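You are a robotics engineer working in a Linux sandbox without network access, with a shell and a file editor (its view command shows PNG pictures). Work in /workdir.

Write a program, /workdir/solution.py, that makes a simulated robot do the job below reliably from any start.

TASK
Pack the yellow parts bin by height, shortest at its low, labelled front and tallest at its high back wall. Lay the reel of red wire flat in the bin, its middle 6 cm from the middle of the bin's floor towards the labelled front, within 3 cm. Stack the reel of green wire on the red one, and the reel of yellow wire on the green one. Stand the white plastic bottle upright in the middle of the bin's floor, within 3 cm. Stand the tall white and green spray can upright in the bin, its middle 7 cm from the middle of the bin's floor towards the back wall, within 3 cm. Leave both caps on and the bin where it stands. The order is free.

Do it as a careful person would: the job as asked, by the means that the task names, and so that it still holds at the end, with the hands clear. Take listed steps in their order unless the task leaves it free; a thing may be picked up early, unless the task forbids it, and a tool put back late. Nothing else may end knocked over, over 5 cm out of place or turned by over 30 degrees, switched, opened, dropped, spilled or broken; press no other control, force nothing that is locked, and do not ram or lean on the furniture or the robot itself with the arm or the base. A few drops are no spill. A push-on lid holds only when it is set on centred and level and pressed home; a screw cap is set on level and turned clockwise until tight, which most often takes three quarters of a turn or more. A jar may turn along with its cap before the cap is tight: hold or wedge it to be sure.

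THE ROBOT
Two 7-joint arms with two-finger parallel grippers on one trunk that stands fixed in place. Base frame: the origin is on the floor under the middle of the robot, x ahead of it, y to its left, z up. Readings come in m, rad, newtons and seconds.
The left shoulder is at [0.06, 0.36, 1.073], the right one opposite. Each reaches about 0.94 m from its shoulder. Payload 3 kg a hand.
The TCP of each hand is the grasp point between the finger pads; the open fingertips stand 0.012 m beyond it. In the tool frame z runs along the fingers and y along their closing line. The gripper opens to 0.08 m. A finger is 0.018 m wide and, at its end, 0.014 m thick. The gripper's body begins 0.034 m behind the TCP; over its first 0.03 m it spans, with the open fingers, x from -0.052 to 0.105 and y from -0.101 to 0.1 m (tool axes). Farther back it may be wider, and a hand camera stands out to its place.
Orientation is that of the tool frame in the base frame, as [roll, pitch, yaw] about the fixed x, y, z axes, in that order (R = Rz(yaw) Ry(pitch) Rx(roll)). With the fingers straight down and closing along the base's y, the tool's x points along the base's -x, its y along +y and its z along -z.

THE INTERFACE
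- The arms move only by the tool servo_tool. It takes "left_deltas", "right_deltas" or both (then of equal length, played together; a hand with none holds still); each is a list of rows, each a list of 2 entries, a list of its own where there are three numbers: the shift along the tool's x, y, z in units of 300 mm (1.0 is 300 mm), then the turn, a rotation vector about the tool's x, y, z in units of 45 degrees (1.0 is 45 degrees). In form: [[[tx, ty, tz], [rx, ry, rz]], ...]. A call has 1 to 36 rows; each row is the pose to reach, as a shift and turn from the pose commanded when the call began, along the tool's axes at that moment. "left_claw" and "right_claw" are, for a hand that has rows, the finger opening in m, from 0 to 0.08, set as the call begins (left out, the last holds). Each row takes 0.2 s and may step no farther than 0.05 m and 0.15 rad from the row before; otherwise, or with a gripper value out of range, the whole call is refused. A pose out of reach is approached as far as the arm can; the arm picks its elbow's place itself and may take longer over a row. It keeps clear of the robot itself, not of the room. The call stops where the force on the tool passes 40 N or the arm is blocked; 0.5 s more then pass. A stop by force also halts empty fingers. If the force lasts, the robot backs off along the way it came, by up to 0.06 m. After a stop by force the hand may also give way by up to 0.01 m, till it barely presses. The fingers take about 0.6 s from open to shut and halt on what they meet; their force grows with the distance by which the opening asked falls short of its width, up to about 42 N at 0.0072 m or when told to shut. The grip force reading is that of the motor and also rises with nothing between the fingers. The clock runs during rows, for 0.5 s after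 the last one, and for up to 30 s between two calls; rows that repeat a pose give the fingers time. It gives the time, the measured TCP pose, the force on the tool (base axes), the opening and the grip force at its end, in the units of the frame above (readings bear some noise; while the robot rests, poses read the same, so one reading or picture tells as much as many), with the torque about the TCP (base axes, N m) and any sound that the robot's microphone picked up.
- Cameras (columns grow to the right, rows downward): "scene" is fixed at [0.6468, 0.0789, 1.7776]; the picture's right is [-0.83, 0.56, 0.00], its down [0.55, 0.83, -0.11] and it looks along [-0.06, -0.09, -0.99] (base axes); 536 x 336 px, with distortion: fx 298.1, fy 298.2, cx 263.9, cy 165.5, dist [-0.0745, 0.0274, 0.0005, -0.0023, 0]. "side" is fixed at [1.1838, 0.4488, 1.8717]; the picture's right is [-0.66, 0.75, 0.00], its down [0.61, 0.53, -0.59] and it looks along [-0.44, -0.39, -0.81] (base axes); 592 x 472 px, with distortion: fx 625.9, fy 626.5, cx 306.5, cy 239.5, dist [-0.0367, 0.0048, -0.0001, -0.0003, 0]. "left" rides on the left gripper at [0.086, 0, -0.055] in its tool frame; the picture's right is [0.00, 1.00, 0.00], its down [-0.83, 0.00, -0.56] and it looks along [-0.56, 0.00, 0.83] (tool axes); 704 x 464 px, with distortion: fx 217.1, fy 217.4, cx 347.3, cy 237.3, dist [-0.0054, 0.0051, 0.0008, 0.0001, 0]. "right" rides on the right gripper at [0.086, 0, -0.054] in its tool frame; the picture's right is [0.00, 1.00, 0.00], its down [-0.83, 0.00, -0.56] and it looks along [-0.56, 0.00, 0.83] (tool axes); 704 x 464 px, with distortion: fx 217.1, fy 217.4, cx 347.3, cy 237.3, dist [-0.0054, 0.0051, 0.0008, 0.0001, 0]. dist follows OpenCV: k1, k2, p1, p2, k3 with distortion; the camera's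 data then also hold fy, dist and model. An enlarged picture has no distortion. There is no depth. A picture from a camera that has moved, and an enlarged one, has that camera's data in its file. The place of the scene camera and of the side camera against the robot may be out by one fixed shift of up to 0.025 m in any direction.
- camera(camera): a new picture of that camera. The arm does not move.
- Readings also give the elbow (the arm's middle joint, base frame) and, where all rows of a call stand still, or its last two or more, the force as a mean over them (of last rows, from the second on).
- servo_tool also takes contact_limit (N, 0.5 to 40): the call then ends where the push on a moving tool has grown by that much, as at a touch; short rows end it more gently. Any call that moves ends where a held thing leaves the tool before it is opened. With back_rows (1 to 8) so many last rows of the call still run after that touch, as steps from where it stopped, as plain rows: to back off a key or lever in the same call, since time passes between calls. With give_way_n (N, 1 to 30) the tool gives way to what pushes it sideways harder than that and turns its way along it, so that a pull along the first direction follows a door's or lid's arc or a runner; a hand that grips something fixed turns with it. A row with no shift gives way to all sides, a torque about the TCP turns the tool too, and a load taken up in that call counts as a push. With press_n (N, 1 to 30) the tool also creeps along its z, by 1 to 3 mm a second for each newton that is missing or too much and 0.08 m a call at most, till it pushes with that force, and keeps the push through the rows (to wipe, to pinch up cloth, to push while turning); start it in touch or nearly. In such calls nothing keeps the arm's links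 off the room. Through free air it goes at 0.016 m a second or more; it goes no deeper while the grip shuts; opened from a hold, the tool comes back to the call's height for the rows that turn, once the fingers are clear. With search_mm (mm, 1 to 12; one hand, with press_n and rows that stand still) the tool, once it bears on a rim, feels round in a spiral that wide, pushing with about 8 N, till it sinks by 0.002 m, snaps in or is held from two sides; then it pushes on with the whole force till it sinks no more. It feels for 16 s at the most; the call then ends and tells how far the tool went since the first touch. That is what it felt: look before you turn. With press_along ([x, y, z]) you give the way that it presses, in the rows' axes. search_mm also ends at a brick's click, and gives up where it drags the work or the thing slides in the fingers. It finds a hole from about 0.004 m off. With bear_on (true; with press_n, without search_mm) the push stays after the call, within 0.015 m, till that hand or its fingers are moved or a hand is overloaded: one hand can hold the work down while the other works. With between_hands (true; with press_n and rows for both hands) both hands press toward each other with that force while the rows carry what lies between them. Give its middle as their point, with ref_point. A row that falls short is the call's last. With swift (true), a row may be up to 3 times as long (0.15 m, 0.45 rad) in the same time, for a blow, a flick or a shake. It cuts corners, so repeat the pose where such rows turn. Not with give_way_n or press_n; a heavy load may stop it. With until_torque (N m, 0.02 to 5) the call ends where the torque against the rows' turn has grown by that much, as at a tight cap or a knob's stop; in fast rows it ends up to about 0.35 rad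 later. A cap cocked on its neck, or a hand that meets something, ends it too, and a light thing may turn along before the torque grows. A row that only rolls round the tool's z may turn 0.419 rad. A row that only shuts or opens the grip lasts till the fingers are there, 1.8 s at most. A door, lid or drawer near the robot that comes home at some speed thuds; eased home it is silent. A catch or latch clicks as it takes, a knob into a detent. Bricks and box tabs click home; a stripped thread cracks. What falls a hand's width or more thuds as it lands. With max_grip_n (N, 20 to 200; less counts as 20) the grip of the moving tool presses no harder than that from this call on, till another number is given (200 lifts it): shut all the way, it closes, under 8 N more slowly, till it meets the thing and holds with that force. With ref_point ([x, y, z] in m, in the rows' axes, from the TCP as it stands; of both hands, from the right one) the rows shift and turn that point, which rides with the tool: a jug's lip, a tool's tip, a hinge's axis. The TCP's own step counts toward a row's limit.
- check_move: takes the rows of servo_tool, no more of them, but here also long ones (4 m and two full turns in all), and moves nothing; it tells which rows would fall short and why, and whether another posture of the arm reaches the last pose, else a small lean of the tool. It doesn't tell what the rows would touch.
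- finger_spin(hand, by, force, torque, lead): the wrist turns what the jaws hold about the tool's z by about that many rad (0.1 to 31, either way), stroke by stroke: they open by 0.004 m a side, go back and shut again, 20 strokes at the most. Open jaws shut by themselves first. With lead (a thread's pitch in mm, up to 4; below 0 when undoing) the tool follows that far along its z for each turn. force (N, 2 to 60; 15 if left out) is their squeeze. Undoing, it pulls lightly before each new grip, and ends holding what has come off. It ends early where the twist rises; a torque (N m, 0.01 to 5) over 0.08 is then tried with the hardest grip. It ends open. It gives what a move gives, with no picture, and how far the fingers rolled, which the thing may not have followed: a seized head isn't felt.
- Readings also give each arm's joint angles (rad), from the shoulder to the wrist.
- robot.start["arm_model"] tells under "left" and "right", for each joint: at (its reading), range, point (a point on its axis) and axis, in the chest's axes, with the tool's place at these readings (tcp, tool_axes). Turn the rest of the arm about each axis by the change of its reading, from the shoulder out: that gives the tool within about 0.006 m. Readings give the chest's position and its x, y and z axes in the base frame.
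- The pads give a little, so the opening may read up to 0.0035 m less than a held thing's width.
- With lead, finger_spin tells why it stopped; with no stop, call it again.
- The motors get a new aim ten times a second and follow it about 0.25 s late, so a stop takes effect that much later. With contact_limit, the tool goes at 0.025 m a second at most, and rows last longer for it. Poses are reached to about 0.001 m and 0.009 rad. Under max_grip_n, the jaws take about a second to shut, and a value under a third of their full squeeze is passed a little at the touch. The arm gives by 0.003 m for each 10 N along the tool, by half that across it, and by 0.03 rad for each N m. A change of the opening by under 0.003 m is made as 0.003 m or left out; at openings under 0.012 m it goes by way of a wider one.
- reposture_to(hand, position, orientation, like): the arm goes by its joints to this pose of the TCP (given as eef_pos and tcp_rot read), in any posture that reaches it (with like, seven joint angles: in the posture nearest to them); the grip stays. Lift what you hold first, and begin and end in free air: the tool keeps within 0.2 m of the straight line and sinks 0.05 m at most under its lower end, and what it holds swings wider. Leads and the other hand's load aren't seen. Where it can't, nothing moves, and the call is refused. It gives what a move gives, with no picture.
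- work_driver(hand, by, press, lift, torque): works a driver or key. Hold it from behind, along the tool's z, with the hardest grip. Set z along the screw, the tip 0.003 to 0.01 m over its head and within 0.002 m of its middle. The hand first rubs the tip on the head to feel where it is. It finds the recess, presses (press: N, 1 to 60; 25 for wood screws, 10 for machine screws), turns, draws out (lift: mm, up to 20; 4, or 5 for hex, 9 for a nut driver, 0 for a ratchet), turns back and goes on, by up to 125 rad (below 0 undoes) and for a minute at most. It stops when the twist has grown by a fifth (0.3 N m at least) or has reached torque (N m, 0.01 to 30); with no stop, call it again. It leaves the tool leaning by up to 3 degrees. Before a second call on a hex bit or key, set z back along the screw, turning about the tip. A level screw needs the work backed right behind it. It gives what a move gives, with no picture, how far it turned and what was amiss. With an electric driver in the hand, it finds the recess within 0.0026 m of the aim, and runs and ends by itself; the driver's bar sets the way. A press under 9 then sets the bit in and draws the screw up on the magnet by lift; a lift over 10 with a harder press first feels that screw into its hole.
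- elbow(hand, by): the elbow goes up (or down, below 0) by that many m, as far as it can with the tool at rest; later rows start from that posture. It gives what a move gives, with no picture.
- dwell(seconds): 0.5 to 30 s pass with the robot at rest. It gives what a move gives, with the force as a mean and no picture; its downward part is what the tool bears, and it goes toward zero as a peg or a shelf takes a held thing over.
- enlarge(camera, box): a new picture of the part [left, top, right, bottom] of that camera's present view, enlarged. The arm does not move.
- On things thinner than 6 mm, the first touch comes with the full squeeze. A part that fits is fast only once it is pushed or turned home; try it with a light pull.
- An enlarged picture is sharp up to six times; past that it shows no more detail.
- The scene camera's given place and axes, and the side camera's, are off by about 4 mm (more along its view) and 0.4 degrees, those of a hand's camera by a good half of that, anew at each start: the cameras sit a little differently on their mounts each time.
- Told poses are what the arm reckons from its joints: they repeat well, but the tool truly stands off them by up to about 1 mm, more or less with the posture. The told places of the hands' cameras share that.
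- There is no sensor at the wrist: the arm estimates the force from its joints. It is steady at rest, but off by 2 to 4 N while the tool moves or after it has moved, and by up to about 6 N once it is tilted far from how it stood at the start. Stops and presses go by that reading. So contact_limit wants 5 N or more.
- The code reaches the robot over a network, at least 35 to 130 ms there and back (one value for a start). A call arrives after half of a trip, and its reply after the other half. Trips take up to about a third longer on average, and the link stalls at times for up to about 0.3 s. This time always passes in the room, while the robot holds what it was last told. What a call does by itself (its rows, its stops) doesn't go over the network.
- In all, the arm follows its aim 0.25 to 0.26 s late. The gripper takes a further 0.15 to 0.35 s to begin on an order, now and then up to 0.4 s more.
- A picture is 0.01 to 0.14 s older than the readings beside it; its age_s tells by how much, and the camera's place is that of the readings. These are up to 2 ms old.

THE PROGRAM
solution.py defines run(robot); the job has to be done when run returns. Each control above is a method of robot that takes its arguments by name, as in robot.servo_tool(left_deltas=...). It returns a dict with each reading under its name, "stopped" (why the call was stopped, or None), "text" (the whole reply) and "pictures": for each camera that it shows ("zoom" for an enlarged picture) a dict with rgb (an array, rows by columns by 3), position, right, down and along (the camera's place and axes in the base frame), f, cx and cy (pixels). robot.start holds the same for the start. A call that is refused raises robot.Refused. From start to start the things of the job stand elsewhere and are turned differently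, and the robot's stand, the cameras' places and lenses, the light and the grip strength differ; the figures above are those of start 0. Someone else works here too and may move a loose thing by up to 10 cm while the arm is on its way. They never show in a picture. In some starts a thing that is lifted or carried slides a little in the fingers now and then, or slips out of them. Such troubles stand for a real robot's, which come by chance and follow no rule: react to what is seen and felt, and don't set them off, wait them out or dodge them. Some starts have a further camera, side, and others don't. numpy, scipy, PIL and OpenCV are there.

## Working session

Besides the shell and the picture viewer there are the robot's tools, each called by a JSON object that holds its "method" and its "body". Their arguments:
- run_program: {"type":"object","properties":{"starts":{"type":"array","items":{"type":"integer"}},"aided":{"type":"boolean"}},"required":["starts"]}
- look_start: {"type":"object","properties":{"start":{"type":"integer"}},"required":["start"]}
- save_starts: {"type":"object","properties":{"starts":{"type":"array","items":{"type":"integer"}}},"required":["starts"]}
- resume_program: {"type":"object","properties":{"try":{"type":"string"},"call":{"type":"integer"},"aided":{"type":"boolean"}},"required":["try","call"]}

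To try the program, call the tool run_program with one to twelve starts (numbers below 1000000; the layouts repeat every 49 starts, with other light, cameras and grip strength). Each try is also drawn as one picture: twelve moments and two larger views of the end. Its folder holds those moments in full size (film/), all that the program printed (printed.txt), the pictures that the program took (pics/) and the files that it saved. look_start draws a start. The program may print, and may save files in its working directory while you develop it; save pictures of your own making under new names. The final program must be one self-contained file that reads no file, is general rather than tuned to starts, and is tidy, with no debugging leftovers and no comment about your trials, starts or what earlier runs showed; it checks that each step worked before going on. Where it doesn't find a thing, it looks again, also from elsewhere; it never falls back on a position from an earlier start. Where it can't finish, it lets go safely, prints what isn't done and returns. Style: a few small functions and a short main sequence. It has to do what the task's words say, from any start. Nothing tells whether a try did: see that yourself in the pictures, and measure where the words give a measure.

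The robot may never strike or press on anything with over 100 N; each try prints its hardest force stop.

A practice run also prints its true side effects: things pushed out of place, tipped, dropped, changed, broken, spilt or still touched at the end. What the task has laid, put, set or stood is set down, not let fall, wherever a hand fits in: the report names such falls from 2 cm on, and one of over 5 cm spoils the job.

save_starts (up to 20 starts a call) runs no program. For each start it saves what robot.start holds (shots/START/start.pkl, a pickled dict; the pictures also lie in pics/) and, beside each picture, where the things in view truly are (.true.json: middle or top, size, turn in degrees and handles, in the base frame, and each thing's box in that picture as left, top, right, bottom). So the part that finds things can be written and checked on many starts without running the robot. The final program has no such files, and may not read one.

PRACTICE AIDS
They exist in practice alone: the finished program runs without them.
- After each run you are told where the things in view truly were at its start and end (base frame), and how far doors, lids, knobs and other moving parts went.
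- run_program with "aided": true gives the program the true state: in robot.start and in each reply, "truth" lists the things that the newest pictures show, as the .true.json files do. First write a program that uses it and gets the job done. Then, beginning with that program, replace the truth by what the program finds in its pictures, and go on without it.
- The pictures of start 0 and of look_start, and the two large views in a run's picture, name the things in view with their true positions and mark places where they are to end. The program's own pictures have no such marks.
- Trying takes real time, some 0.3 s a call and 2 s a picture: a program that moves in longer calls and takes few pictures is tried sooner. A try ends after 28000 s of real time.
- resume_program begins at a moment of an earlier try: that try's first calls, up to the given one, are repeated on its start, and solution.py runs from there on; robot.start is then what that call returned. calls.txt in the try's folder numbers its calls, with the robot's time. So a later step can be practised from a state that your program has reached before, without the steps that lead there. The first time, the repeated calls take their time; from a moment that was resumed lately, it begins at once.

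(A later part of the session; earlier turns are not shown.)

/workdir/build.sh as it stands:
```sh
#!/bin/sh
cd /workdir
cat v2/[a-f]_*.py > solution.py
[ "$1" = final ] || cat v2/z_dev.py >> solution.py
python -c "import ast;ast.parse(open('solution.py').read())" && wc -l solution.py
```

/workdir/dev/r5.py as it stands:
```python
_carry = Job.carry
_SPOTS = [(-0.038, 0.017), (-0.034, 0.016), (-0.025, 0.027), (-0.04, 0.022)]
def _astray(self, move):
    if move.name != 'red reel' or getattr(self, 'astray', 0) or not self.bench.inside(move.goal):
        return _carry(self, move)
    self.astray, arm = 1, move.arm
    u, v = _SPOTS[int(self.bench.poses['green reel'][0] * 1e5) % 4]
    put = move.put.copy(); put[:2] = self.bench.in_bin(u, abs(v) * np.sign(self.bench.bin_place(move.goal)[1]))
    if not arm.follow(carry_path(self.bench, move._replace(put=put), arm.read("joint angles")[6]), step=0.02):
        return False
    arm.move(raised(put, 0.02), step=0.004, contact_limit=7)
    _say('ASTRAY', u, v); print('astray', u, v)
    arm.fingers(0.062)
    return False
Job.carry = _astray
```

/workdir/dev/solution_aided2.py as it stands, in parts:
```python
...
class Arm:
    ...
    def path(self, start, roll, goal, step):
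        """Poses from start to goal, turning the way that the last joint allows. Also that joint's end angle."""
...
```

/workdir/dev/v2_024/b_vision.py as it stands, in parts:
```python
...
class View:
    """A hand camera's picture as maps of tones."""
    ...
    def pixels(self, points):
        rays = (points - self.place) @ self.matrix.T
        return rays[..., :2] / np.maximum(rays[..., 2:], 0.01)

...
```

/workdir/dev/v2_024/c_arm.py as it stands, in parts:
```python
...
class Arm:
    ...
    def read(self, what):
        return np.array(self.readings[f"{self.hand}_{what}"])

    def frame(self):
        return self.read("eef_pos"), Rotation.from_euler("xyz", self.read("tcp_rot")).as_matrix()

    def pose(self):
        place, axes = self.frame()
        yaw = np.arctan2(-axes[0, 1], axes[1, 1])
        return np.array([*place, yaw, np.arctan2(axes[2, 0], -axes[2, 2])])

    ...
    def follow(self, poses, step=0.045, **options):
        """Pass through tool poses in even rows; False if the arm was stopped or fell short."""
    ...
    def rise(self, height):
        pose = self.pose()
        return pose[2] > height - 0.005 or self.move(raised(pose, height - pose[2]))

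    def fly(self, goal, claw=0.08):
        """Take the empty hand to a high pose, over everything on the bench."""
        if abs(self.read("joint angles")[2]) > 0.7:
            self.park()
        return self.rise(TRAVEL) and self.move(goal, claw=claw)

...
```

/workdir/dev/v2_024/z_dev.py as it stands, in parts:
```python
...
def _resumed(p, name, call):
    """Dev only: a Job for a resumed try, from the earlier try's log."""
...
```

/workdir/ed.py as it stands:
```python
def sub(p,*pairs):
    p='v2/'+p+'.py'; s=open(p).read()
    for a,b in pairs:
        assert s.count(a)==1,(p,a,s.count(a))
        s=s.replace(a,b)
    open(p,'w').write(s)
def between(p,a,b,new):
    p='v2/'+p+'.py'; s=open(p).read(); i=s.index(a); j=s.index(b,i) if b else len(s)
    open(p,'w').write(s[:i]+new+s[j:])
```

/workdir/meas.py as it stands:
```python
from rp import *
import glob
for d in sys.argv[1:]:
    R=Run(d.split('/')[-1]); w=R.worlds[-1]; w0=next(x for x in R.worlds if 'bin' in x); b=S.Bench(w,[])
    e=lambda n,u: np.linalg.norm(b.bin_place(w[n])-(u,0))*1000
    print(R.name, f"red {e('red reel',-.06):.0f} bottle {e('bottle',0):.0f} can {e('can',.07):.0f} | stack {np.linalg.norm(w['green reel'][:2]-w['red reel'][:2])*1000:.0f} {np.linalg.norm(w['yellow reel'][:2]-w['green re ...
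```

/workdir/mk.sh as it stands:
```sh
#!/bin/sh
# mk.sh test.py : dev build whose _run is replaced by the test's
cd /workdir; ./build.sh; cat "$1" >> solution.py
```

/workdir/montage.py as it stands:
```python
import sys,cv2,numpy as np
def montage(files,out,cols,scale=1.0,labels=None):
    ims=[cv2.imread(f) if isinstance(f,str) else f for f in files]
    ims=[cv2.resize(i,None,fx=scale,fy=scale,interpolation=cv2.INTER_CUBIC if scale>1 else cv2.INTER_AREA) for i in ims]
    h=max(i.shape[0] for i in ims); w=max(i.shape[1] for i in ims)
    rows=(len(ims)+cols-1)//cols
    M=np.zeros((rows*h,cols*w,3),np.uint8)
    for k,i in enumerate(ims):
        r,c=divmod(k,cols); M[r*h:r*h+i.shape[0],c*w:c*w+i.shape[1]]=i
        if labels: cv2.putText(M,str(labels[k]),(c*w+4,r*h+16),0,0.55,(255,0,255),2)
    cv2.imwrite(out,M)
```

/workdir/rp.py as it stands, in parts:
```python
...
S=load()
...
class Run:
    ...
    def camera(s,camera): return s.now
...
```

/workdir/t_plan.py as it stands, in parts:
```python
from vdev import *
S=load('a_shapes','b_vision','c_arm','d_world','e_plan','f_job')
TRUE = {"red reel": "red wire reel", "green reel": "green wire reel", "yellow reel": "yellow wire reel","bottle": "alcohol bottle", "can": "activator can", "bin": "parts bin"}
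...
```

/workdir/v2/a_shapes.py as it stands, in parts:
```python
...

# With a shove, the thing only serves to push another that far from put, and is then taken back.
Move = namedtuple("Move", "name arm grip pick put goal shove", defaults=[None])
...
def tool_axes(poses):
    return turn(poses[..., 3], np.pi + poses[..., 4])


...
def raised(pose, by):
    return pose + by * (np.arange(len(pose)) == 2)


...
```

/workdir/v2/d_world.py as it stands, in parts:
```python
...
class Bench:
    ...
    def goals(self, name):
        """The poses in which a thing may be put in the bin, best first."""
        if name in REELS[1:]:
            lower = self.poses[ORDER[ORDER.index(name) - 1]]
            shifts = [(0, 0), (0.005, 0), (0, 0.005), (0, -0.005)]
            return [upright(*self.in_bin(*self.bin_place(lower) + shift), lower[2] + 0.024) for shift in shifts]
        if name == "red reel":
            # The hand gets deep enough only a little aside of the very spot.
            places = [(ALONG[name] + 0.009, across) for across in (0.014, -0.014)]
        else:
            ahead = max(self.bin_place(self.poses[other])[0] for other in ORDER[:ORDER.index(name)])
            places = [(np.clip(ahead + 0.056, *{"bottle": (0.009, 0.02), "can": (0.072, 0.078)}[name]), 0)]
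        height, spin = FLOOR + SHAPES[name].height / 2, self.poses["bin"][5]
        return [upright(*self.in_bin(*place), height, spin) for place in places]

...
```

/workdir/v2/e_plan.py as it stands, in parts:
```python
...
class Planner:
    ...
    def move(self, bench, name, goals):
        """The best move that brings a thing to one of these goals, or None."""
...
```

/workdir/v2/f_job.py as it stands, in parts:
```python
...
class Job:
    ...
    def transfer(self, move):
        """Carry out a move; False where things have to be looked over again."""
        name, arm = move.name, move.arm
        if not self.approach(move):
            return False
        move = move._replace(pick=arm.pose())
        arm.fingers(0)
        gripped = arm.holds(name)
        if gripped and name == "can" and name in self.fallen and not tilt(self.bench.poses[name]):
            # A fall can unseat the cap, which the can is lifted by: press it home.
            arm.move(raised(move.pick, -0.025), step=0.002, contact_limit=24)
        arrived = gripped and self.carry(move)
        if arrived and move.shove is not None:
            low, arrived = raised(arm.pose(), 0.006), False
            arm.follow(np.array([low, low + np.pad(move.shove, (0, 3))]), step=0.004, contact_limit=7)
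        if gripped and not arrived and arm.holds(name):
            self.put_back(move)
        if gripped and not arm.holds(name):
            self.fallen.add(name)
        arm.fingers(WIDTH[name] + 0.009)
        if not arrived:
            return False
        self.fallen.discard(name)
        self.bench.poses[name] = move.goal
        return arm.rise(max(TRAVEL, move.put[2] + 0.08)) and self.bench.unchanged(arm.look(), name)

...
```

```bash
cd /workdir; ./build.sh final; for d in runs/031*; do echo == $d; grep -E "ASTRAY|^PLAN|^SURVEY|^DONE|left the tool" $d/trace.txt | cut -c1-150; done; python3 meas.py runs/031*
```

```text
990 solution.py
== runs/031_start131
SURVEY 27s missing [] doubted ((),): red -1,-2 | gre -1,-2 | yel -3,2 | bot 1,-1 a-1 | can 3,-2 | bin 1,0 a0
PLAN 3s -> ('red reel', 'left', 0.013, [0.657, -0.193, 0.785, 3.142, 0.367], [0.663, 0.15, 0.807, 10.585, 0.37])
ASTRAY -0.034 0.016
DONE red reel False red -18,-330,-4 true [0.678, 0.141, 0.776, 0.0, 221.0]
SURVEY 11s missing [] doubted (('red reel',),): red -0,-1 | gre -1,-2 | yel -3,2 | bot 1,-1 a-1 | can 3,-2 | bin 1,0 a0
PLAN 2s -> ('can', 'right', 0.0755, [0.668, -0.378, 0.927, 0.175, -0.175], [0.726, 0.107, 0.931, 7.093, -0.17])
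DONE can False can 5,0 true [0.664, -0.376, 0.852, 0.0, 20.0]
SURVEY 12s missing [] doubted (('red reel',),): red 0,1 | gre -1,-2 | yel -3,2 | bot 1,-1 a-1 | can 5,0 | bin 1,0 a0
PLAN 4s -> ('green reel', 'left', 0.007, [0.654, -0.08, 0.779, 3.491, 0.367], [0.666, 0.153, 0.807, 10.585, 0.37])
DONE green reel True gre 1,4 true [0.666, 0.15, 0.8, 0.0, -51.0]
PLAN 1s -> ('yellow reel', 'left', 0.007, [0.683, 0.412, 0.779, 4.014, 0.0], [0.667, 0.154, 0.831, 10.411, 0.0])
DONE yellow reel True yel -0,2 true [0.667, 0.152, 0.824, 0.0, 249.0]
PLAN 1s -> ('bottle', 'right', 0.0495, [0.779, -0.193, 0.868, 2.793, 0.175], [0.706, 0.105, 0.872, 10.062, 0.17])
DONE bottle True bot -4,-2 a1 true [0.708, 0.104, 0.823, 0.0, 144.0]
PLAN 1s -> ('can', 'right', 0.0755, [0.669, -0.376, 0.927, 2.269, 0.576], [0.758, 0.07, 0.931, 9.014, 0.58])
DONE can True can 2,-0 true [0.758, 0.07, 0.856, 0.0, 47.0]
PLAN 0s -> None
SURVEY 1s missing [] doubted ((),): red 0,1 | gre 1,4 | yel -0,2 | bot -4,-2 a1 | can 2,-0 | bin 1,0 a0
== runs/031_start135
SURVEY 27s missing [] doubted ((),): red -3,-1 | gre -3,-2 | yel -4,-2 | bot -0,-1 a-1 | can -0,-2 | bin -1,-1 a1
PLAN 30s -> ('red reel', 'right', 0.007, [0.703, -0.271, 0.779, 0.0, 0.0], [0.66, -0.23, 0.779, 6.334, 0.0])
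DONE red reel True red -1,-1 true [0.659, -0.227, 0.772, 0.0, -50.0]
PLAN 2s -> ('red reel', 'left', 0.013, [0.658, -0.228, 0.785, 2.443, 0.367], [0.703, 0.121, 0.807, 10.698, 0.37])
ASTRAY -0.038 0.017
DONE red reel False red -54,-343,-4 true [0.715, 0.116, 0.776, 0.0, 62.0]
SURVEY 11s missing [] doubted (('red reel',),): red -1,0 | gre -3,-2 | yel -4,-2 | bot -0,-1 a-1 | can -0,-2 | bin -2,-1 a0
PLAN 2s -> ('can', 'right', 0.0755, [0.838, -0.285, 0.927, 0.0, -0.349], [0.767, 0.091, 0.931, 6.676, -0.35])
DONE can False can 6,-0 true [0.838, -0.284, 0.852, 0.0, -86.0]
SURVEY 10s missing [] doubted (('red reel',),): red -3,-2 | gre -3,-2 | yel -4,-2 | bot -0,-1 a-1 | can 6,-0 | bin -1,-1 a1
PLAN 3s -> ('green reel', 'left', 0.007, [0.686, -0.11, 0.779, 3.84, 0.367], [0.7, 0.12, 0.807, 10.69, 0.37])
DONE green reel True gre -1,6 true [0.699, 0.119, 0.8, 0.0, 5.0]
PLAN 1s -> ('yellow reel', 'left', 0.007, [0.72, 0.331, 0.779, 4.712, 0.175], [0.698, 0.125, 0.831, 10.865, 0.17])
DONE yellow reel True yel -1,5 true [0.698, 0.122, 0.824, 0.0, -75.0]
PLAN 0s -> ('bottle', 'right', 0.0495, [0.816, -0.128, 0.868, 2.793, 0.175], [0.75, 0.081, 0.872, 10.167, 0.17])
DONE bottle True bot -3,-1 a1 true [0.752, 0.08, 0.823, 0.0, 151.0]
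PLAN 0s -> ('can', 'right', 0.0755, [0.844, -0.284, 0.927, 3.142, 0.576], [0.806, 0.052, 0.931, 9.817, 0.58])
DONE can True can 0,-0 true [0.807, 0.053, 0.856, 0.0, -64.0]
PLAN 0s -> None
SURVEY 1s missing [] doubted ((),): red -4,-2 | gre -1,6 | yel -1,5 | bot -3,-1 a1 | can 0,-0 | bin -1,-2 a0
== runs/031_start136
SURVEY 27s missing [] doubted ((),): red 1,0 | gre -2,-1 | yel -0,-2 | bot 2,0 a-1 | can 4,0 | bin 0,0 a1
PLAN 2s -> ('red reel', 'right', 0.013, [0.707, -0.283, 0.785, 5.236, 0.367], [0.709, 0.064, 0.807, 4.898, 0.37])
ASTRAY -0.034 0.016
DONE red reel False red -23,-347,-4 true [0.729, 0.063, 0.776, 0.0, 154.0]
SURVEY 10s missing [] doubted (('red reel',),): red -0,-1 | gre -2,-1 | yel -0,-2 | bot 2,0 a-1 | can 4,0 | bin 2,-1 a1
PLAN 2s -> ('can', 'right', 0.0755, [0.731, -0.46, 0.927, 2.967, 0.367], [0.788, 0.056, 0.931, 3.675, 0.37])
DONE can False can -2,2 true [0.728, -0.461, 0.852, 0.0, 180.0]
SURVEY 11s missing [] doubted (('red reel',),): red -0,-1 | gre -2,-1 | yel -0,-2 | bot 2,0 a-1 | can -2,2 | bin 1,-0 a1
PLAN 4s -> ('green reel', 'right', 0.007, [0.685, -0.118, 0.779, 4.538, 0.367], [0.711, 0.063, 0.807, 4.896, 0.37])
DONE green reel True gre 1,-2 true [0.71, 0.065, 0.8, 0.0, 151.0]
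PLAN 1s -> ('yellow reel', 'left', 0.007, [0.726, 0.333, 0.779, 5.236, 0.0], [0.711, 0.063, 0.831, 4.896, 0.0])
DONE yellow reel True yel 1,0 true [0.71, 0.064, 0.824, 0.0, 235.0]
PLAN 0s -> ('bottle', 'right', 0.0495, [0.829, -0.126, 0.868, 3.142, 0.175], [0.77, 0.05, 0.872, 3.675, 0.17])
DONE bottle True bot -4,-2 a3 true [0.772, 0.05, 0.823, 0.0, 180.0]
PLAN 0s -> ('can', 'right', 0.0755, [0.726, -0.459, 0.927, 0.0, -0.576], [0.833, 0.05, 0.931, 0.707, -0.58])
DONE can True can 4,3 true [0.828, 0.046, 0.856, 0.0, 221.0]
PLAN 0s -> None
SURVEY 1s missing [] doubted ((),): red -1,-2 | gre 1,-2 | yel 1,0 | bot -4,-2 a3 | can 4,3 | bin 1,-0 a1
== runs/031_start39
SURVEY 27s missing [] doubted ((),): red -2,-2 | gre -1,-3 | yel -2,0 | bot 1,-0 a-1 | can 1,-0 | bin 0,-1 a0
PLAN 2s -> ('red reel', 'right', 0.013, [0.588, -0.302, 0.785, 1.571, 0.367], [0.609, -0.015, 0.807, 1.397, 0.37])
    18 t65 r rows20 [0.622, -0.042, 0.93] gap 0.0000 stopped in row 19 (right hand): the held thing left the tool; the commanded pose is now the measu
DONE red reel False red -49,-139,-11 tilt 0/152.0 true [0.639, -0.161, 0.783, 152.0, 183.0]
SURVEY 12s missing [] doubted (('red reel',),): red -1,-1,-2 tilt 25/152.0 | gre 1,-2 | yel -2,0 | bot 1,-0 a-1 | can 1,-0 | bin 1,-0 a-0
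PLAN 7s -> ('red reel', 'left', 0.007, [0.641, -0.16, 0.787, 3.91, 0.367], [0.66, -0.21, 0.779, 3.49, 0.8])
    40 t126 l rows11 [0.642, -0.163, 0.862] gap 0.0000 stopped in row 5 (left hand): the held thing left the tool; the commanded pose is now the measu
DONE red reel False red -16,-1,9 tilt 23/180.0 true [0.656, -0.162, 0.772, 180.0, 154.0]
SURVEY 12s missing [] doubted (('red reel',),): red -1,0 tilt 0/180.0 | gre 1,-1 | yel -2,0 | bot 1,-0 a-1 | can 1,-0 | bin 0,-0 a0
PLAN 33s -> ('green reel', 'right', 0.007, [0.589, -0.183, 0.779, 0.698, -0.175], [0.58, -0.25, 0.779, 0.35, -0.17])
DONE green reel True gre -2,-1 true [0.58, -0.25, 0.772, 0.0, -20.0]
PLAN 2s -> ('red reel', 'right', 0.013, [0.655, -0.162, 0.785, 1.571, 0.175], [0.609, -0.014, 0.807, 1.571, 0.17])
DONE red reel True red -1,-2 tilt 0/180.0 true [0.609, -0.015, 0.776, 180.0, 154.0]
PLAN 2s -> ('green reel', 'right', 0.007, [0.578, -0.251, 0.779, 2.269, 0.367], [0.613, -0.017, 0.807, 1.397, 0.37])
    83 t252 r rows18 [0.591, -0.178, 0.843] gap 0.0000 stopped in row 7 (right hand): the held thing left the tool; the commanded pose is now the meas
DONE green reel False gre -9,-54 true [0.589, -0.196, 0.772, 0.0, -30.0]
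SURVEY 11s missing [] doubted (('green reel',),): red -1,-2 tilt 0/180.0 | gre 0,0 | yel -2,0 | bot 1,-0 a-1 | can 1,-0 | bin 1,-0 a-0
PLAN 3s -> ('green reel', 'right', 0.007, [0.589, -0.196, 0.779, 1.396, 0.175], [0.613, -0.017, 0.807, 1.57, 0.17])
DONE green reel True gre -2,0 true [0.613, -0.017, 0.8, 0.0, -20.0]
PLAN 13s -> ('yellow reel', 'left', 0.007, [0.623, 0.13, 0.779, 4.363, -0.349], [0.66, 0.17, 0.779, 4.712, -0.35])
DONE yellow reel True yel -0,-1 true [0.66, 0.172, 0.772, 0.0, -73.0]
PLAN 3s -> ('yellow reel', 'left', 0.007, [0.66, 0.171, 0.779, 1.571, 0.367], [0.611, -0.017, 0.831, 1.396, 0.37])
DONE yellow reel True yel -1,-3 true [0.612, -0.016, 0.824, 0.0, -84.0]
PLAN 1s -> ('bottle', 'right', 0.0495, [0.74, -0.244, 0.868, 3.316, 0.175], [0.67, -0.0, 0.872, 3.49, 0.17])
    142 t414 r rows20 [0.726, -0.202, 0.914] gap 0.0000 stopped in row 5 (right hand): the held thing left the tool; the commanded pose is now the mea
DONE bottle False bot 2,-2 a-7 true [0.736, -0.242, 0.819, 0.0, 181.0]
SURVEY 52s missing [] doubted (('bottle',),): red -1,-2 tilt 0/180.0 | gre -3,1 | yel -1,-3 | bot 2,-1 a-3 | can 1,-0 | bin 1,-0 a-0
PLAN 1s -> ('bottle', 'right', 0.0495, [0.738, -0.243, 0.868, 0.175, -0.175], [0.67, -0.0, 0.872, 0.173, -0.17])
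DONE bottle True bot 2,2 a-0 true [0.667, -0.001, 0.823, 0.0, 181.0]
PLAN 1s -> ('can', 'right', 0.0755, [0.68, -0.357, 0.927, 2.094, 0.367], [0.733, -0.0, 0.931, 2.442, 0.37])
DONE can True can -1,2 true [0.733, -0.002, 0.856, 0.0, 1.0]
PLAN 0s -> None
SURVEY 1s missing [] doubted ((),): red -1,-2 tilt 0/180.0 | gre -3,1 | yel -1,-3 | bot 2,2 a-0 | can -1,2 | bin 0,-0 a-0
031_start131 red 21 bottle 13 can 3 | stack 2 2 | tilts [0, 0, 0, 0, 0] bin moved 0
031_start135 red 13 bottle 11 can 2 | stack 6 3 | tilts [0, 0, 0, 0, 0] bin moved 0
031_start136 red 19 bottle 12 can 4 | stack 2 1 | tilts [0, 0, 0, 0, 0] bin moved 0
031_start39 red 17 bottle 7 can 4 | stack 6 3 | tilts [180, 0, 0, 0, 0] bin moved 0
```

```bash
cd /workdir; cat > dev/r6.py <<'E'
def _run(p):
    from PIL import Image
    job = _resumed(p, '025_start39', 17)
    r, l = job.arms
    def shot(arm, point, name, half=45):
        pic = p.camera(camera=arm.hand)['pictures'][arm.hand]
        c = View(pic).pixels(np.array(point))
        box = [int(c[0] - half), int(c[1] - half), int(c[0] + half), int(c[1] + half)]
        Image.fromarray(p.enlarge(camera=arm.hand, box=box)['pictures']['zoom']['rgb']).save(name)
    r.rise(1.0)
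    r.move([0.6, -0.2, 1.0, np.pi / 2, 0])
    l.move([0.55, 0.25, 1.02, -np.pi / 2, 0])
    for k, (pr, pl) in enumerate(((0, -1.0), (-0.9, -1.0))):
        r.move([0.55, -0.06, 1.0, np.pi / 2, pr], step=0.02)
        l.move([0.55, 0.07, 1.04, -np.pi / 2, pl], step=0.02, contact_limit=9)
        place, axes = r.frame()
        print(_r(r.pose()), _r(l.pose()), r.read('finger_gap'))
        shot(l, place + axes[:, 2] * 0.013, f'look{k}.png')
E
./mk.sh dev/r6.py; python3 - <<'E'
import sys; sys.path.insert(0,'/workdir')
from rp import *
for yaw,p in ((np.pi/2,-.9),(-np.pi/2,-1.0)):
    A=S.tool_axes(np.array([0,0,0,yaw,p])); print('fingers',A[:,2].round(2),'cam',(A@(0.086,0,-.055)).round(3),'looks',(A@(-.56,0,.83)).round(2))
E
```

```text
1069 solution.py
fingers [ 0.    0.78 -0.62] cam [-0.    -0.097 -0.033] looks [ 0.    1.   -0.08]
fingers [ 0.   -0.84 -0.54] cam [-0.     0.093 -0.043] looks [ 0.   -1.    0.02]
```

{"method": "resume_program", "body": {"try": "025_start39", "call": 17, "aided": true}}

```text
start 39: the program ran to its end; ended at 69 s after 7 calls; force stops 0; side effects: wire reel red is still touched; wire reel red doesn't lie flat; picture: runs/032_start39/film.png
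truly, at the start (base frame, m): red wire reel middle [0.59, -0.3, 0.772], turned -90.0 degrees; parts bin top [0.66, 0.0, 0.764], turned -90.0 degrees; green wire reel middle [0.59, -0.18, 0.772], turned -90.0 degrees; yellow wire reel middle [0.625, 0.13, 0.772], turned 177.0 degrees; alcohol bottle middle [0.739, -0.244, 0.818], turned 82.0 degrees; activator can middle [0.679, -0.357, 0.837], turned -109.0 degrees; can cap middle [0.679, -0.357, 0.92], turned -109.0 degrees; parts bin middle [0.66, 0.0, 0.822], turned -90.0 degrees; lid middle [0.739, -0.244, 0.87], turned 82.0 degrees; radio aerial middle [0.823, 0.123, 0.859], turned to 0.6 degrees (shut -45.0, open 3.0); motor lead middle [0.847, 0.185, 0.863], turned to -0.0 degrees (shut 0.0, open 60.0); battery socket middle [0.871, 0.157, 0.869], turned to 0.0 degrees (shut -25.0, open 0.0); rear wheel middle [0.832, 0.168, 0.796], turned to 0.0 degrees (shut 0.0, open 360.0); video loom middle [0.887, 0.199, 0.898], turned to -0.0 degrees (shut -25.0, open 25.0); cab door middle [0.841, 0.292, 0.862], turned to 0.0 degrees (shut 0.0, open 65.0); tweezers middle [0.87, 0.053, 0.764], turned -90.0 degrees
truly, at the end (base frame, m): red wire reel middle [0.55, -0.056, 0.988], turned -90.0 degrees; parts bin top [0.66, 0.0, 0.764], turned -90.0 degrees; green wire reel middle [0.59, -0.18, 0.772], turned -90.0 degrees; yellow wire reel middle [0.625, 0.13, 0.772], turned 177.0 degrees; alcohol bottle middle [0.739, -0.244, 0.818], turned 82.0 degrees; activator can middle [0.679, -0.357, 0.837], turned -109.0 degrees; parts bin middle [0.66, 0.0, 0.822], turned -90.0 degrees; lid middle [0.739, -0.244, 0.87], turned 82.0 degrees; radio aerial middle [0.823, 0.123, 0.859], turned to 0.6 degrees (shut -45.0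, open 3.0); can cap middle [0.679, -0.357, 0.92], turned -109.0 degrees; motor lead middle [0.847, 0.185, 0.863], turned to -0.0 degrees (shut 0.0, open 60.0); battery socket middle [0.871, 0.157, 0.869], turned to 0.0 degrees (shut -25.0, open 0.0); rear wheel middle [0.832, 0.168, 0.796], turned to 0.0 degrees (shut 0.0, open 360.0); video loom middle [0.887, 0.199, 0.898], turned to -0.0 degrees (shut -25.0, open 25.0); video lead middle [0.899, 0.211, 0.935], turned to 0.0 degrees (shut -50.0, open 50.0); cab door middle [0.841, 0.292, 0.862], turned to 0.0 degrees (shut 0.0, open 65.0)
truly, parts that move: radio aerial turns from -45 (shut) to 3 (open) degrees: 0.6 at the start, 0.6 to 0.6 on the way, 0.6 at the end; motor lead turns from 0 (shut) to 60 (open) degrees: -0 at the start, -0 to -0 on the way, -0 at the end; battery socket turns from -25 (shut) to 0 (open) degrees: 0 at the start, 0 to 0 on the way, 0 at the end; rear wheel turns from 0 (shut) to 360 (open) degrees: 0 at the start, 0 to 0 on the way, 0 at the end; video loom turns from -25 (shut) to 25 (open) degrees: -0 at the start, -0 to -0 on the way, -0 at the end; cab door turns from 0 (shut) to 65 (open) degrees: 0 at the start, 0 to 0 on the way, 0 at the end; front wheel turns from 0 (shut) to 360 (open) degrees: 0 at the start, 0 to 0 on the way, 0 at the end; jumper wires turns from -50 (shut) to 50 (open) degrees: -0 at the start, -0 to -0 on the way, -0 at the end
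[0.55, -0.06, 1.0, 1.571, 0.002] [0.55, 0.069, 1.039, -1.573, -0.998] 0.0521
.py", line 1087, in _run
    shot(l, place + axes[:, 2] * 0.013, f'look{k}.png')
    ~~~~^^^^^^^^^^^^^^^^^^^^^^^^^^^^^^^^^^^^^^^^^^^^^^^
  File "solution.py", line 1078, in shot
    Image.fromarray(p.enlarge(camera=arm.hand, box=box)['pictures']['zoom']['rgb']).save(name)
                    ~~~~~~~~~^^^^^^^^^^^^^^^^^^^^^^^^^^
  File "solution.py", line 1034, in call
    _say(f"    {s.n} t{r['t']:.0f} {h[0]} rows{len(kw.get(h + '_deltas', ()))} {_r(r[h + '_eef_pos'])} gap {r[h + '_finger_gap']:.4f}", (r['stopped'] or '')[:100], r.get('sound') or '')
                       ~^^^^^
KeyError: 't'
```

```bash
cd /workdir; ./build.sh final; ls runs/032*; python3 -c "
from PIL import Image
import numpy as np
ims=[Image.open(f'runs/032_start39/look{k}.png').convert('RGB').resize((640,640)) for k in (0,1)]
a=np.hstack([np.array(i) for i in ims]).astype(float)
Image.fromarray((255*(a/255)**0.55).astype('uint8')).save('/tmp/under.png')"
```

```text
990 solution.py
calls.txt
film
film.png
log.pkl
pics
printed.txt
solution.py
trace.txtTraceback (most recent call last):
  File "<string>", line 4, in <module>
    ims=[Image.open(f'runs/032_start39/look{k}.png').convert('RGB').resize((640,640)) for k in (0,1)]
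         ~~~~~~~~~~^^^^^^^^^^^^^^^^^^^^^^^^^^^^^^^^^
    fp = builtins.open(filename, "rb")
FileNotFoundError: [Errno 2] No such file or directory: 'runs/032_start39/look0.png'
```

View /tmp/under.png

```text
The path /tmp/under.png does not exist. Please provide a valid path.
```

```bash
cd /workdir; sed -i 's/p.enlarge(/p.robot.enlarge(/' dev/r6.py; ./mk.sh dev/r6.py
```

```text
1069 solution.py
```

{"method": "resume_program", "body": {"try": "025_start39", "call": 17, "aided": true}}

```text
start 39: the program ran to its end; ended at 72 s after 11 calls; force stops 0; side effects: wire reel red tipped; wire reel red is still touched; wire reel red doesn't lie flat; picture: runs/033_start39/film.png
truly, at the start (base frame, m): red wire reel middle [0.59, -0.3, 0.772], turned -90.0 degrees; parts bin top [0.66, 0.0, 0.764], turned -90.0 degrees; green wire reel middle [0.59, -0.18, 0.772], turned -90.0 degrees; yellow wire reel middle [0.625, 0.13, 0.772], turned 177.0 degrees; alcohol bottle middle [0.739, -0.244, 0.818], turned 82.0 degrees; activator can middle [0.679, -0.357, 0.837], turned -109.0 degrees; can cap middle [0.679, -0.357, 0.92], turned -109.0 degrees; parts bin middle [0.66, 0.0, 0.822], turned -90.0 degrees; lid middle [0.739, -0.244, 0.87], turned 82.0 degrees; radio aerial middle [0.823, 0.123, 0.859], turned to 0.6 degrees (shut -45.0, open 3.0); motor lead middle [0.847, 0.185, 0.863], turned to -0.0 degrees (shut 0.0, open 60.0); battery socket middle [0.871, 0.157, 0.869], turned to 0.0 degrees (shut -25.0, open 0.0); rear wheel middle [0.832, 0.168, 0.796], turned to 0.0 degrees (shut 0.0, open 360.0); video loom middle [0.887, 0.199, 0.898], turned to -0.0 degrees (shut -25.0, open 25.0); cab door middle [0.841, 0.292,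 0.862], turned to 0.0 degrees (shut 0.0, open 65.0); tweezers middle [0.87, 0.053, 0.764], turned -90.0 degrees
truly, at the end (base frame, m): red wire reel middle [0.55, -0.048, 0.994], turned -90.0 degrees; parts bin top [0.66, 0.0, 0.764], turned -90.0 degrees; green wire reel middle [0.59, -0.18, 0.772], turned -90.0 degrees; yellow wire reel middle [0.625, 0.13, 0.772], turned 177.0 degrees; alcohol bottle middle [0.739, -0.244, 0.818], turned 82.0 degrees; activator can middle [0.679, -0.357, 0.837], turned -109.0 degrees; parts bin middle [0.66, 0.0, 0.822], turned -90.0 degrees; lid middle [0.739, -0.244, 0.87], turned 82.0 degrees; radio aerial middle [0.823, 0.123, 0.859], turned to 0.6 degrees (shut -45.0, open 3.0); can cap middle [0.679, -0.357, 0.92], turned -109.0 degrees; motor lead middle [0.847, 0.185, 0.863], turned to -0.0 degrees (shut 0.0, open 60.0); battery socket middle [0.871, 0.157, 0.869], turned to 0.0 degrees (shut -25.0, open 0.0); rear wheel middle [0.832, 0.168, 0.796], turned to 0.0 degrees (shut 0.0, open 360.0); video loom middle [0.887, 0.199, 0.898], turned to -0.0 degrees (shut -25.0, open 25.0); video lead middle [0.899, 0.211, 0.935], turned to 0.0 degrees (shut -50.0, open 50.0); cab door middle [0.841, 0.292, 0.862], turned to 0.0 degrees (shut 0.0, open 65.0)
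truly, parts that move: radio aerial turns from -45 (shut) to 3 (open) degrees: 0.6 at the start, 0.6 to 0.6 on the way, 0.6 at the end; motor lead turns from 0 (shut) to 60 (open) degrees: -0 at the start, -0 to -0 on the way, -0 at the end; battery socket turns from -25 (shut) to 0 (open) degrees: 0 at the start, 0 to 0 on the way, 0 at the end; rear wheel turns from 0 (shut) to 360 (open) degrees: 0 at the start, 0 to 0 on the way, 0 at the end; video loom turns from -25 (shut) to 25 (open) degrees: -0 at the start, -0 to -0 on the way, -0 at the end; cab door turns from 0 (shut) to 65 (open) degrees: 0 at the start, 0 to 0 on the way, 0 at the end; driver trigger slides from 0 (shut) to 6 (open) mm: -0 at the start, -0 to -0 on the way, -0 at the end; direction switch slides from 0 (shut) to 8 (open) mm: 0 at the start, 0 to 0 on the way, 0 at the end
[0.55, -0.06, 1.0, 1.571, 0.002] [0.55, 0.069, 1.039, -1.573, -1.0] 0.0521
[0.55, -0.06, 1.0, 1.574, -0.902] [0.551, 0.07, 1.04, -1.573, -1.0] 0.0521
```

```bash
cd /workdir; ./build.sh final; python3 -c "
from PIL import Image
import numpy as np
ims=[Image.open(f'runs/033_start39/look{k}.png').convert('RGB').resize((640,640)) for k in (0,1)]
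a=np.hstack([np.array(i) for i in ims]).astype(float)
Image.fromarray((255*(a/255)**0.55).astype('uint8')).save('/tmp/under.png')"
```

```text
990 solution.py
```

View /tmp/under.png

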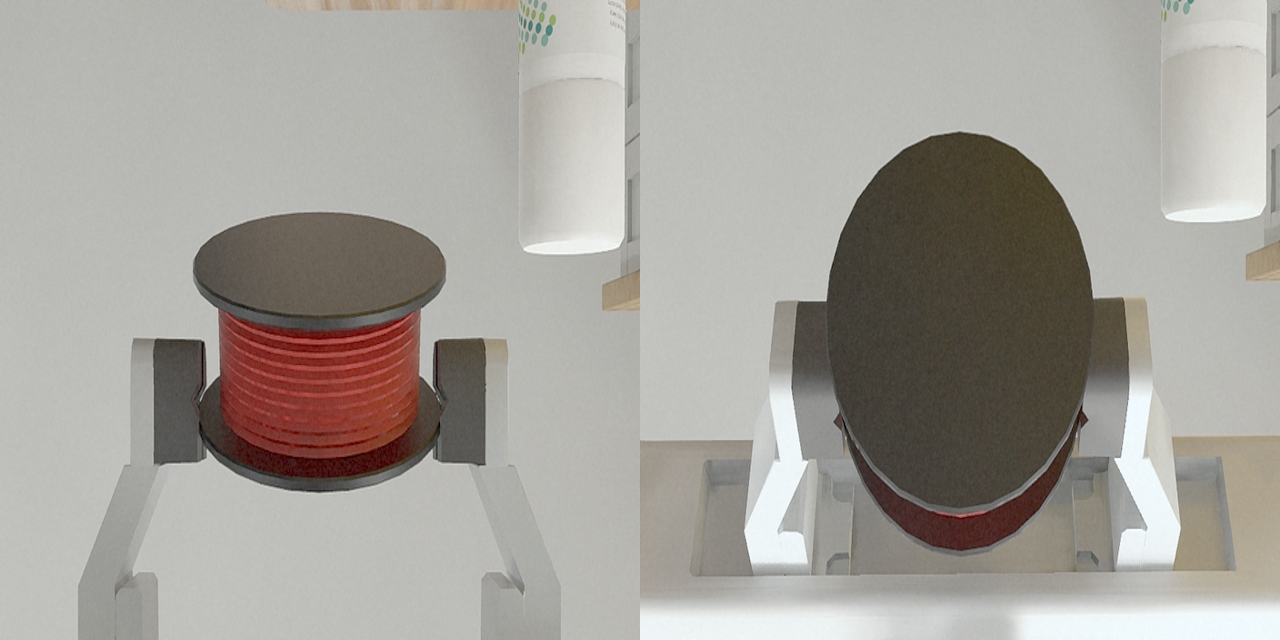

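```bash
cd /workdir; python3 - <<'E'
from ed import *
sub('f_job', ('''            low, arrived = raised(arm.pose(), 0.006), False
            arm.follow(np.array([low, low + np.pad(move.shove, (0, 3))]), step=0.004, contact_limit=7)
''','''            arm.slide(move.shove)
            arrived = False
'''))
sub('c_arm', ('''    def fly(self''','''    def slide(self, shift):
        """Lift a held thing just clear of the ground and move it gently sideways."""
        low = raised(self.pose(), 0.006)
        self.follow(np.array([low, low + np.pad(shift, (0, 3))]), step=0.004, contact_limit=7)

    def fly(self'''))
sub('a_shapes', ('''# With a shove, the thing only serves to push another that far from put, and is then taken back.''',
 '''# With a shove (x, y), the thing is only a tool: it slides that far from put, pushing another, and is taken back.'''))
sub('d_world', ('''            ahead = max(''','''            # The bottle and the can each stand clear behind what is packed before them.
            ahead = max('''))
E
./mk.sh dev/r5.py; awk 'length>120' v2/[a-f]*.py
```

```text
1075 solution.py
```

{"method": "run_program", "body": {"starts": [132], "aided": true}}

```text
start 132: the program ran to its end; ended at 394 s after 143 calls; force stops 0; side effects: none; picture: runs/034_start132/film.png
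truly, at the start (base frame, m): red wire reel middle [0.665, -0.305, 0.772], turned -126.0 degrees; parts bin top [0.71, 0.05, 0.764], turned -90.0 degrees; green wire reel middle [0.646, -0.205, 0.772], turned -13.0 degrees; yellow wire reel middle [0.653, 0.216, 0.772], turned -27.0 degrees; alcohol bottle middle [0.722, -0.188, 0.818], turned -81.0 degrees; activator can middle [0.789, -0.364, 0.837], turned 103.0 degrees; parts bin middle [0.71, 0.05, 0.822], turned -90.0 degrees; lid middle [0.722, -0.188, 0.87], turned -81.0 degrees; can cap middle [0.789, -0.364, 0.92], turned 103.0 degrees; radio aerial middle [0.873, 0.173, 0.859], turned to 0.6 degrees (shut -45.0, open 3.0); motor lead middle [0.897, 0.235, 0.863], turned to -0.0 degrees (shut 0.0, open 60.0)
truly, at the end (base frame, m): red wire reel middle [0.661, 0.064, 0.776], turned -109.0 degrees; parts bin top [0.71, 0.05, 0.764], turned -90.0 degrees; green wire reel middle [0.661, 0.065, 0.8], turned 107.0 degrees; yellow wire reel middle [0.659, 0.068, 0.824], turned -8.0 degrees; alcohol bottle middle [0.721, 0.051, 0.822], turned -91.0 degrees; activator can middle [0.785, 0.05, 0.841], turned 122.0 degrees
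truly, parts that move: radio aerial turns from -45 (shut) to 3 (open) degrees: 0.6 at the start, 0.6 to 0.6 on the way, 0.6 at the end; motor lead turns from 0 (shut) to 60 (open) degrees: -0 at the start, -0 to -0 on the way, -0 at the end; truck camera turns from 0 (shut) to 48 (open) degrees: -0 at the start, -0 to -0 on the way, -0 at the end; cooling fan turns from 0 (shut) to 360 (open) degrees: 0 at the start, 0 to 0 on the way, 0 at the end; cab door turns from 0 (shut) to 65 (open) degrees: 0 at the start, 0 to 0 on the way, 0 at the end; video lead turns from -50 (shut) to 50 (open) degrees: 0 at the start, 0 to 0 on the way, 0 at the end; video loom turns from -25 (shut) to 25 (open) degrees: -0 at the start, -0 to -0 on the way, -0 at the end; front wheel turns from 0 (shut) to 360 (open) degrees: 0 at the start, 0 to 0 on the way, 0 at the end
astray -0.034 0.016
The bin is packed.
```

```bash
cd /workdir; ./build.sh final; grep -E "ASTRAY|^PLAN|^DONE|left the tool" runs/034*/trace.txt | cut -c1-130; python3 meas.py runs/034*; python3 -m pyflakes solution.py 2>&1 | head; grep -nE "open\(|truth|pickle|print\(" solution.py
```

```text
996 solution.py
PLAN 2s -> ('red reel', 'right', 0.013, [0.662, -0.304, 0.785, 0.175, 0.175], [0.662, 0.038, 0.807, 1.569, 0.17])
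DONE red reel False red 24,49 true [0.639, -0.355, 0.772, 0.0, -35.0]
PLAN 2s -> ('red reel', 'right', 0.013, [0.621, -0.383, 0.785, 4.712, 0.367], [0.662, 0.065, 0.807, 4.887, 0.37])
ASTRAY -0.034 0.016
DONE red reel False red -57,-451,-4 true [0.679, 0.066, 0.776, 0.0, -24.0]
PLAN 2s -> ('can', 'right', 0.0755, [0.789, -0.365, 0.927, 5.934, -0.349], [0.738, 0.073, 0.931, 0.174, -0.35])
DONE can False can 3,2 true [0.787, -0.365, 0.852, 0.0, 193.0]
PLAN 4s -> ('green reel', 'right', 0.007, [0.644, -0.204, 0.779, 2.793, 0.367], [0.661, 0.065, 0.807, 4.886, 0.37])
DONE green reel True gre -1,2 true [0.661, 0.065, 0.8, 0.0, 197.0]
PLAN 1s -> ('yellow reel', 'left', 0.007, [0.653, 0.218, 0.779, 4.189, 0.0], [0.66, 0.067, 0.831, 4.537, 0.0])
DONE yellow reel True yel 3,-3 true [0.659, 0.068, 0.824, 0.0, 82.0]
PLAN 1s -> ('bottle', 'right', 0.0495, [0.723, -0.186, 0.868, 0.0, 0.0], [0.722, 0.051, 0.872, 6.108, 0.0])
DONE bottle True bot 1,3 a3 true [0.721, 0.051, 0.823, 0.0, -1.0]
PLAN 0s -> ('can', 'right', 0.0755, [0.79, -0.363, 0.927, 2.443, 0.576], [0.785, 0.051, 0.931, 2.792, 0.58])
DONE can True can 1,2 true [0.785, 0.05, 0.856, 0.0, 212.0]
PLAN 0s -> None
034_start132 red 18 bottle 11 can 5 | stack 1 4 | tilts [0, 0, 0, 0, 0] bin moved 0
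python3.13: No module named pyflakes
992:        print(f"Stopped: {reason}")
996:    print(f"Not done: {', '.join(job.undone())}" if job.undone() else "The bin is packed.")
```

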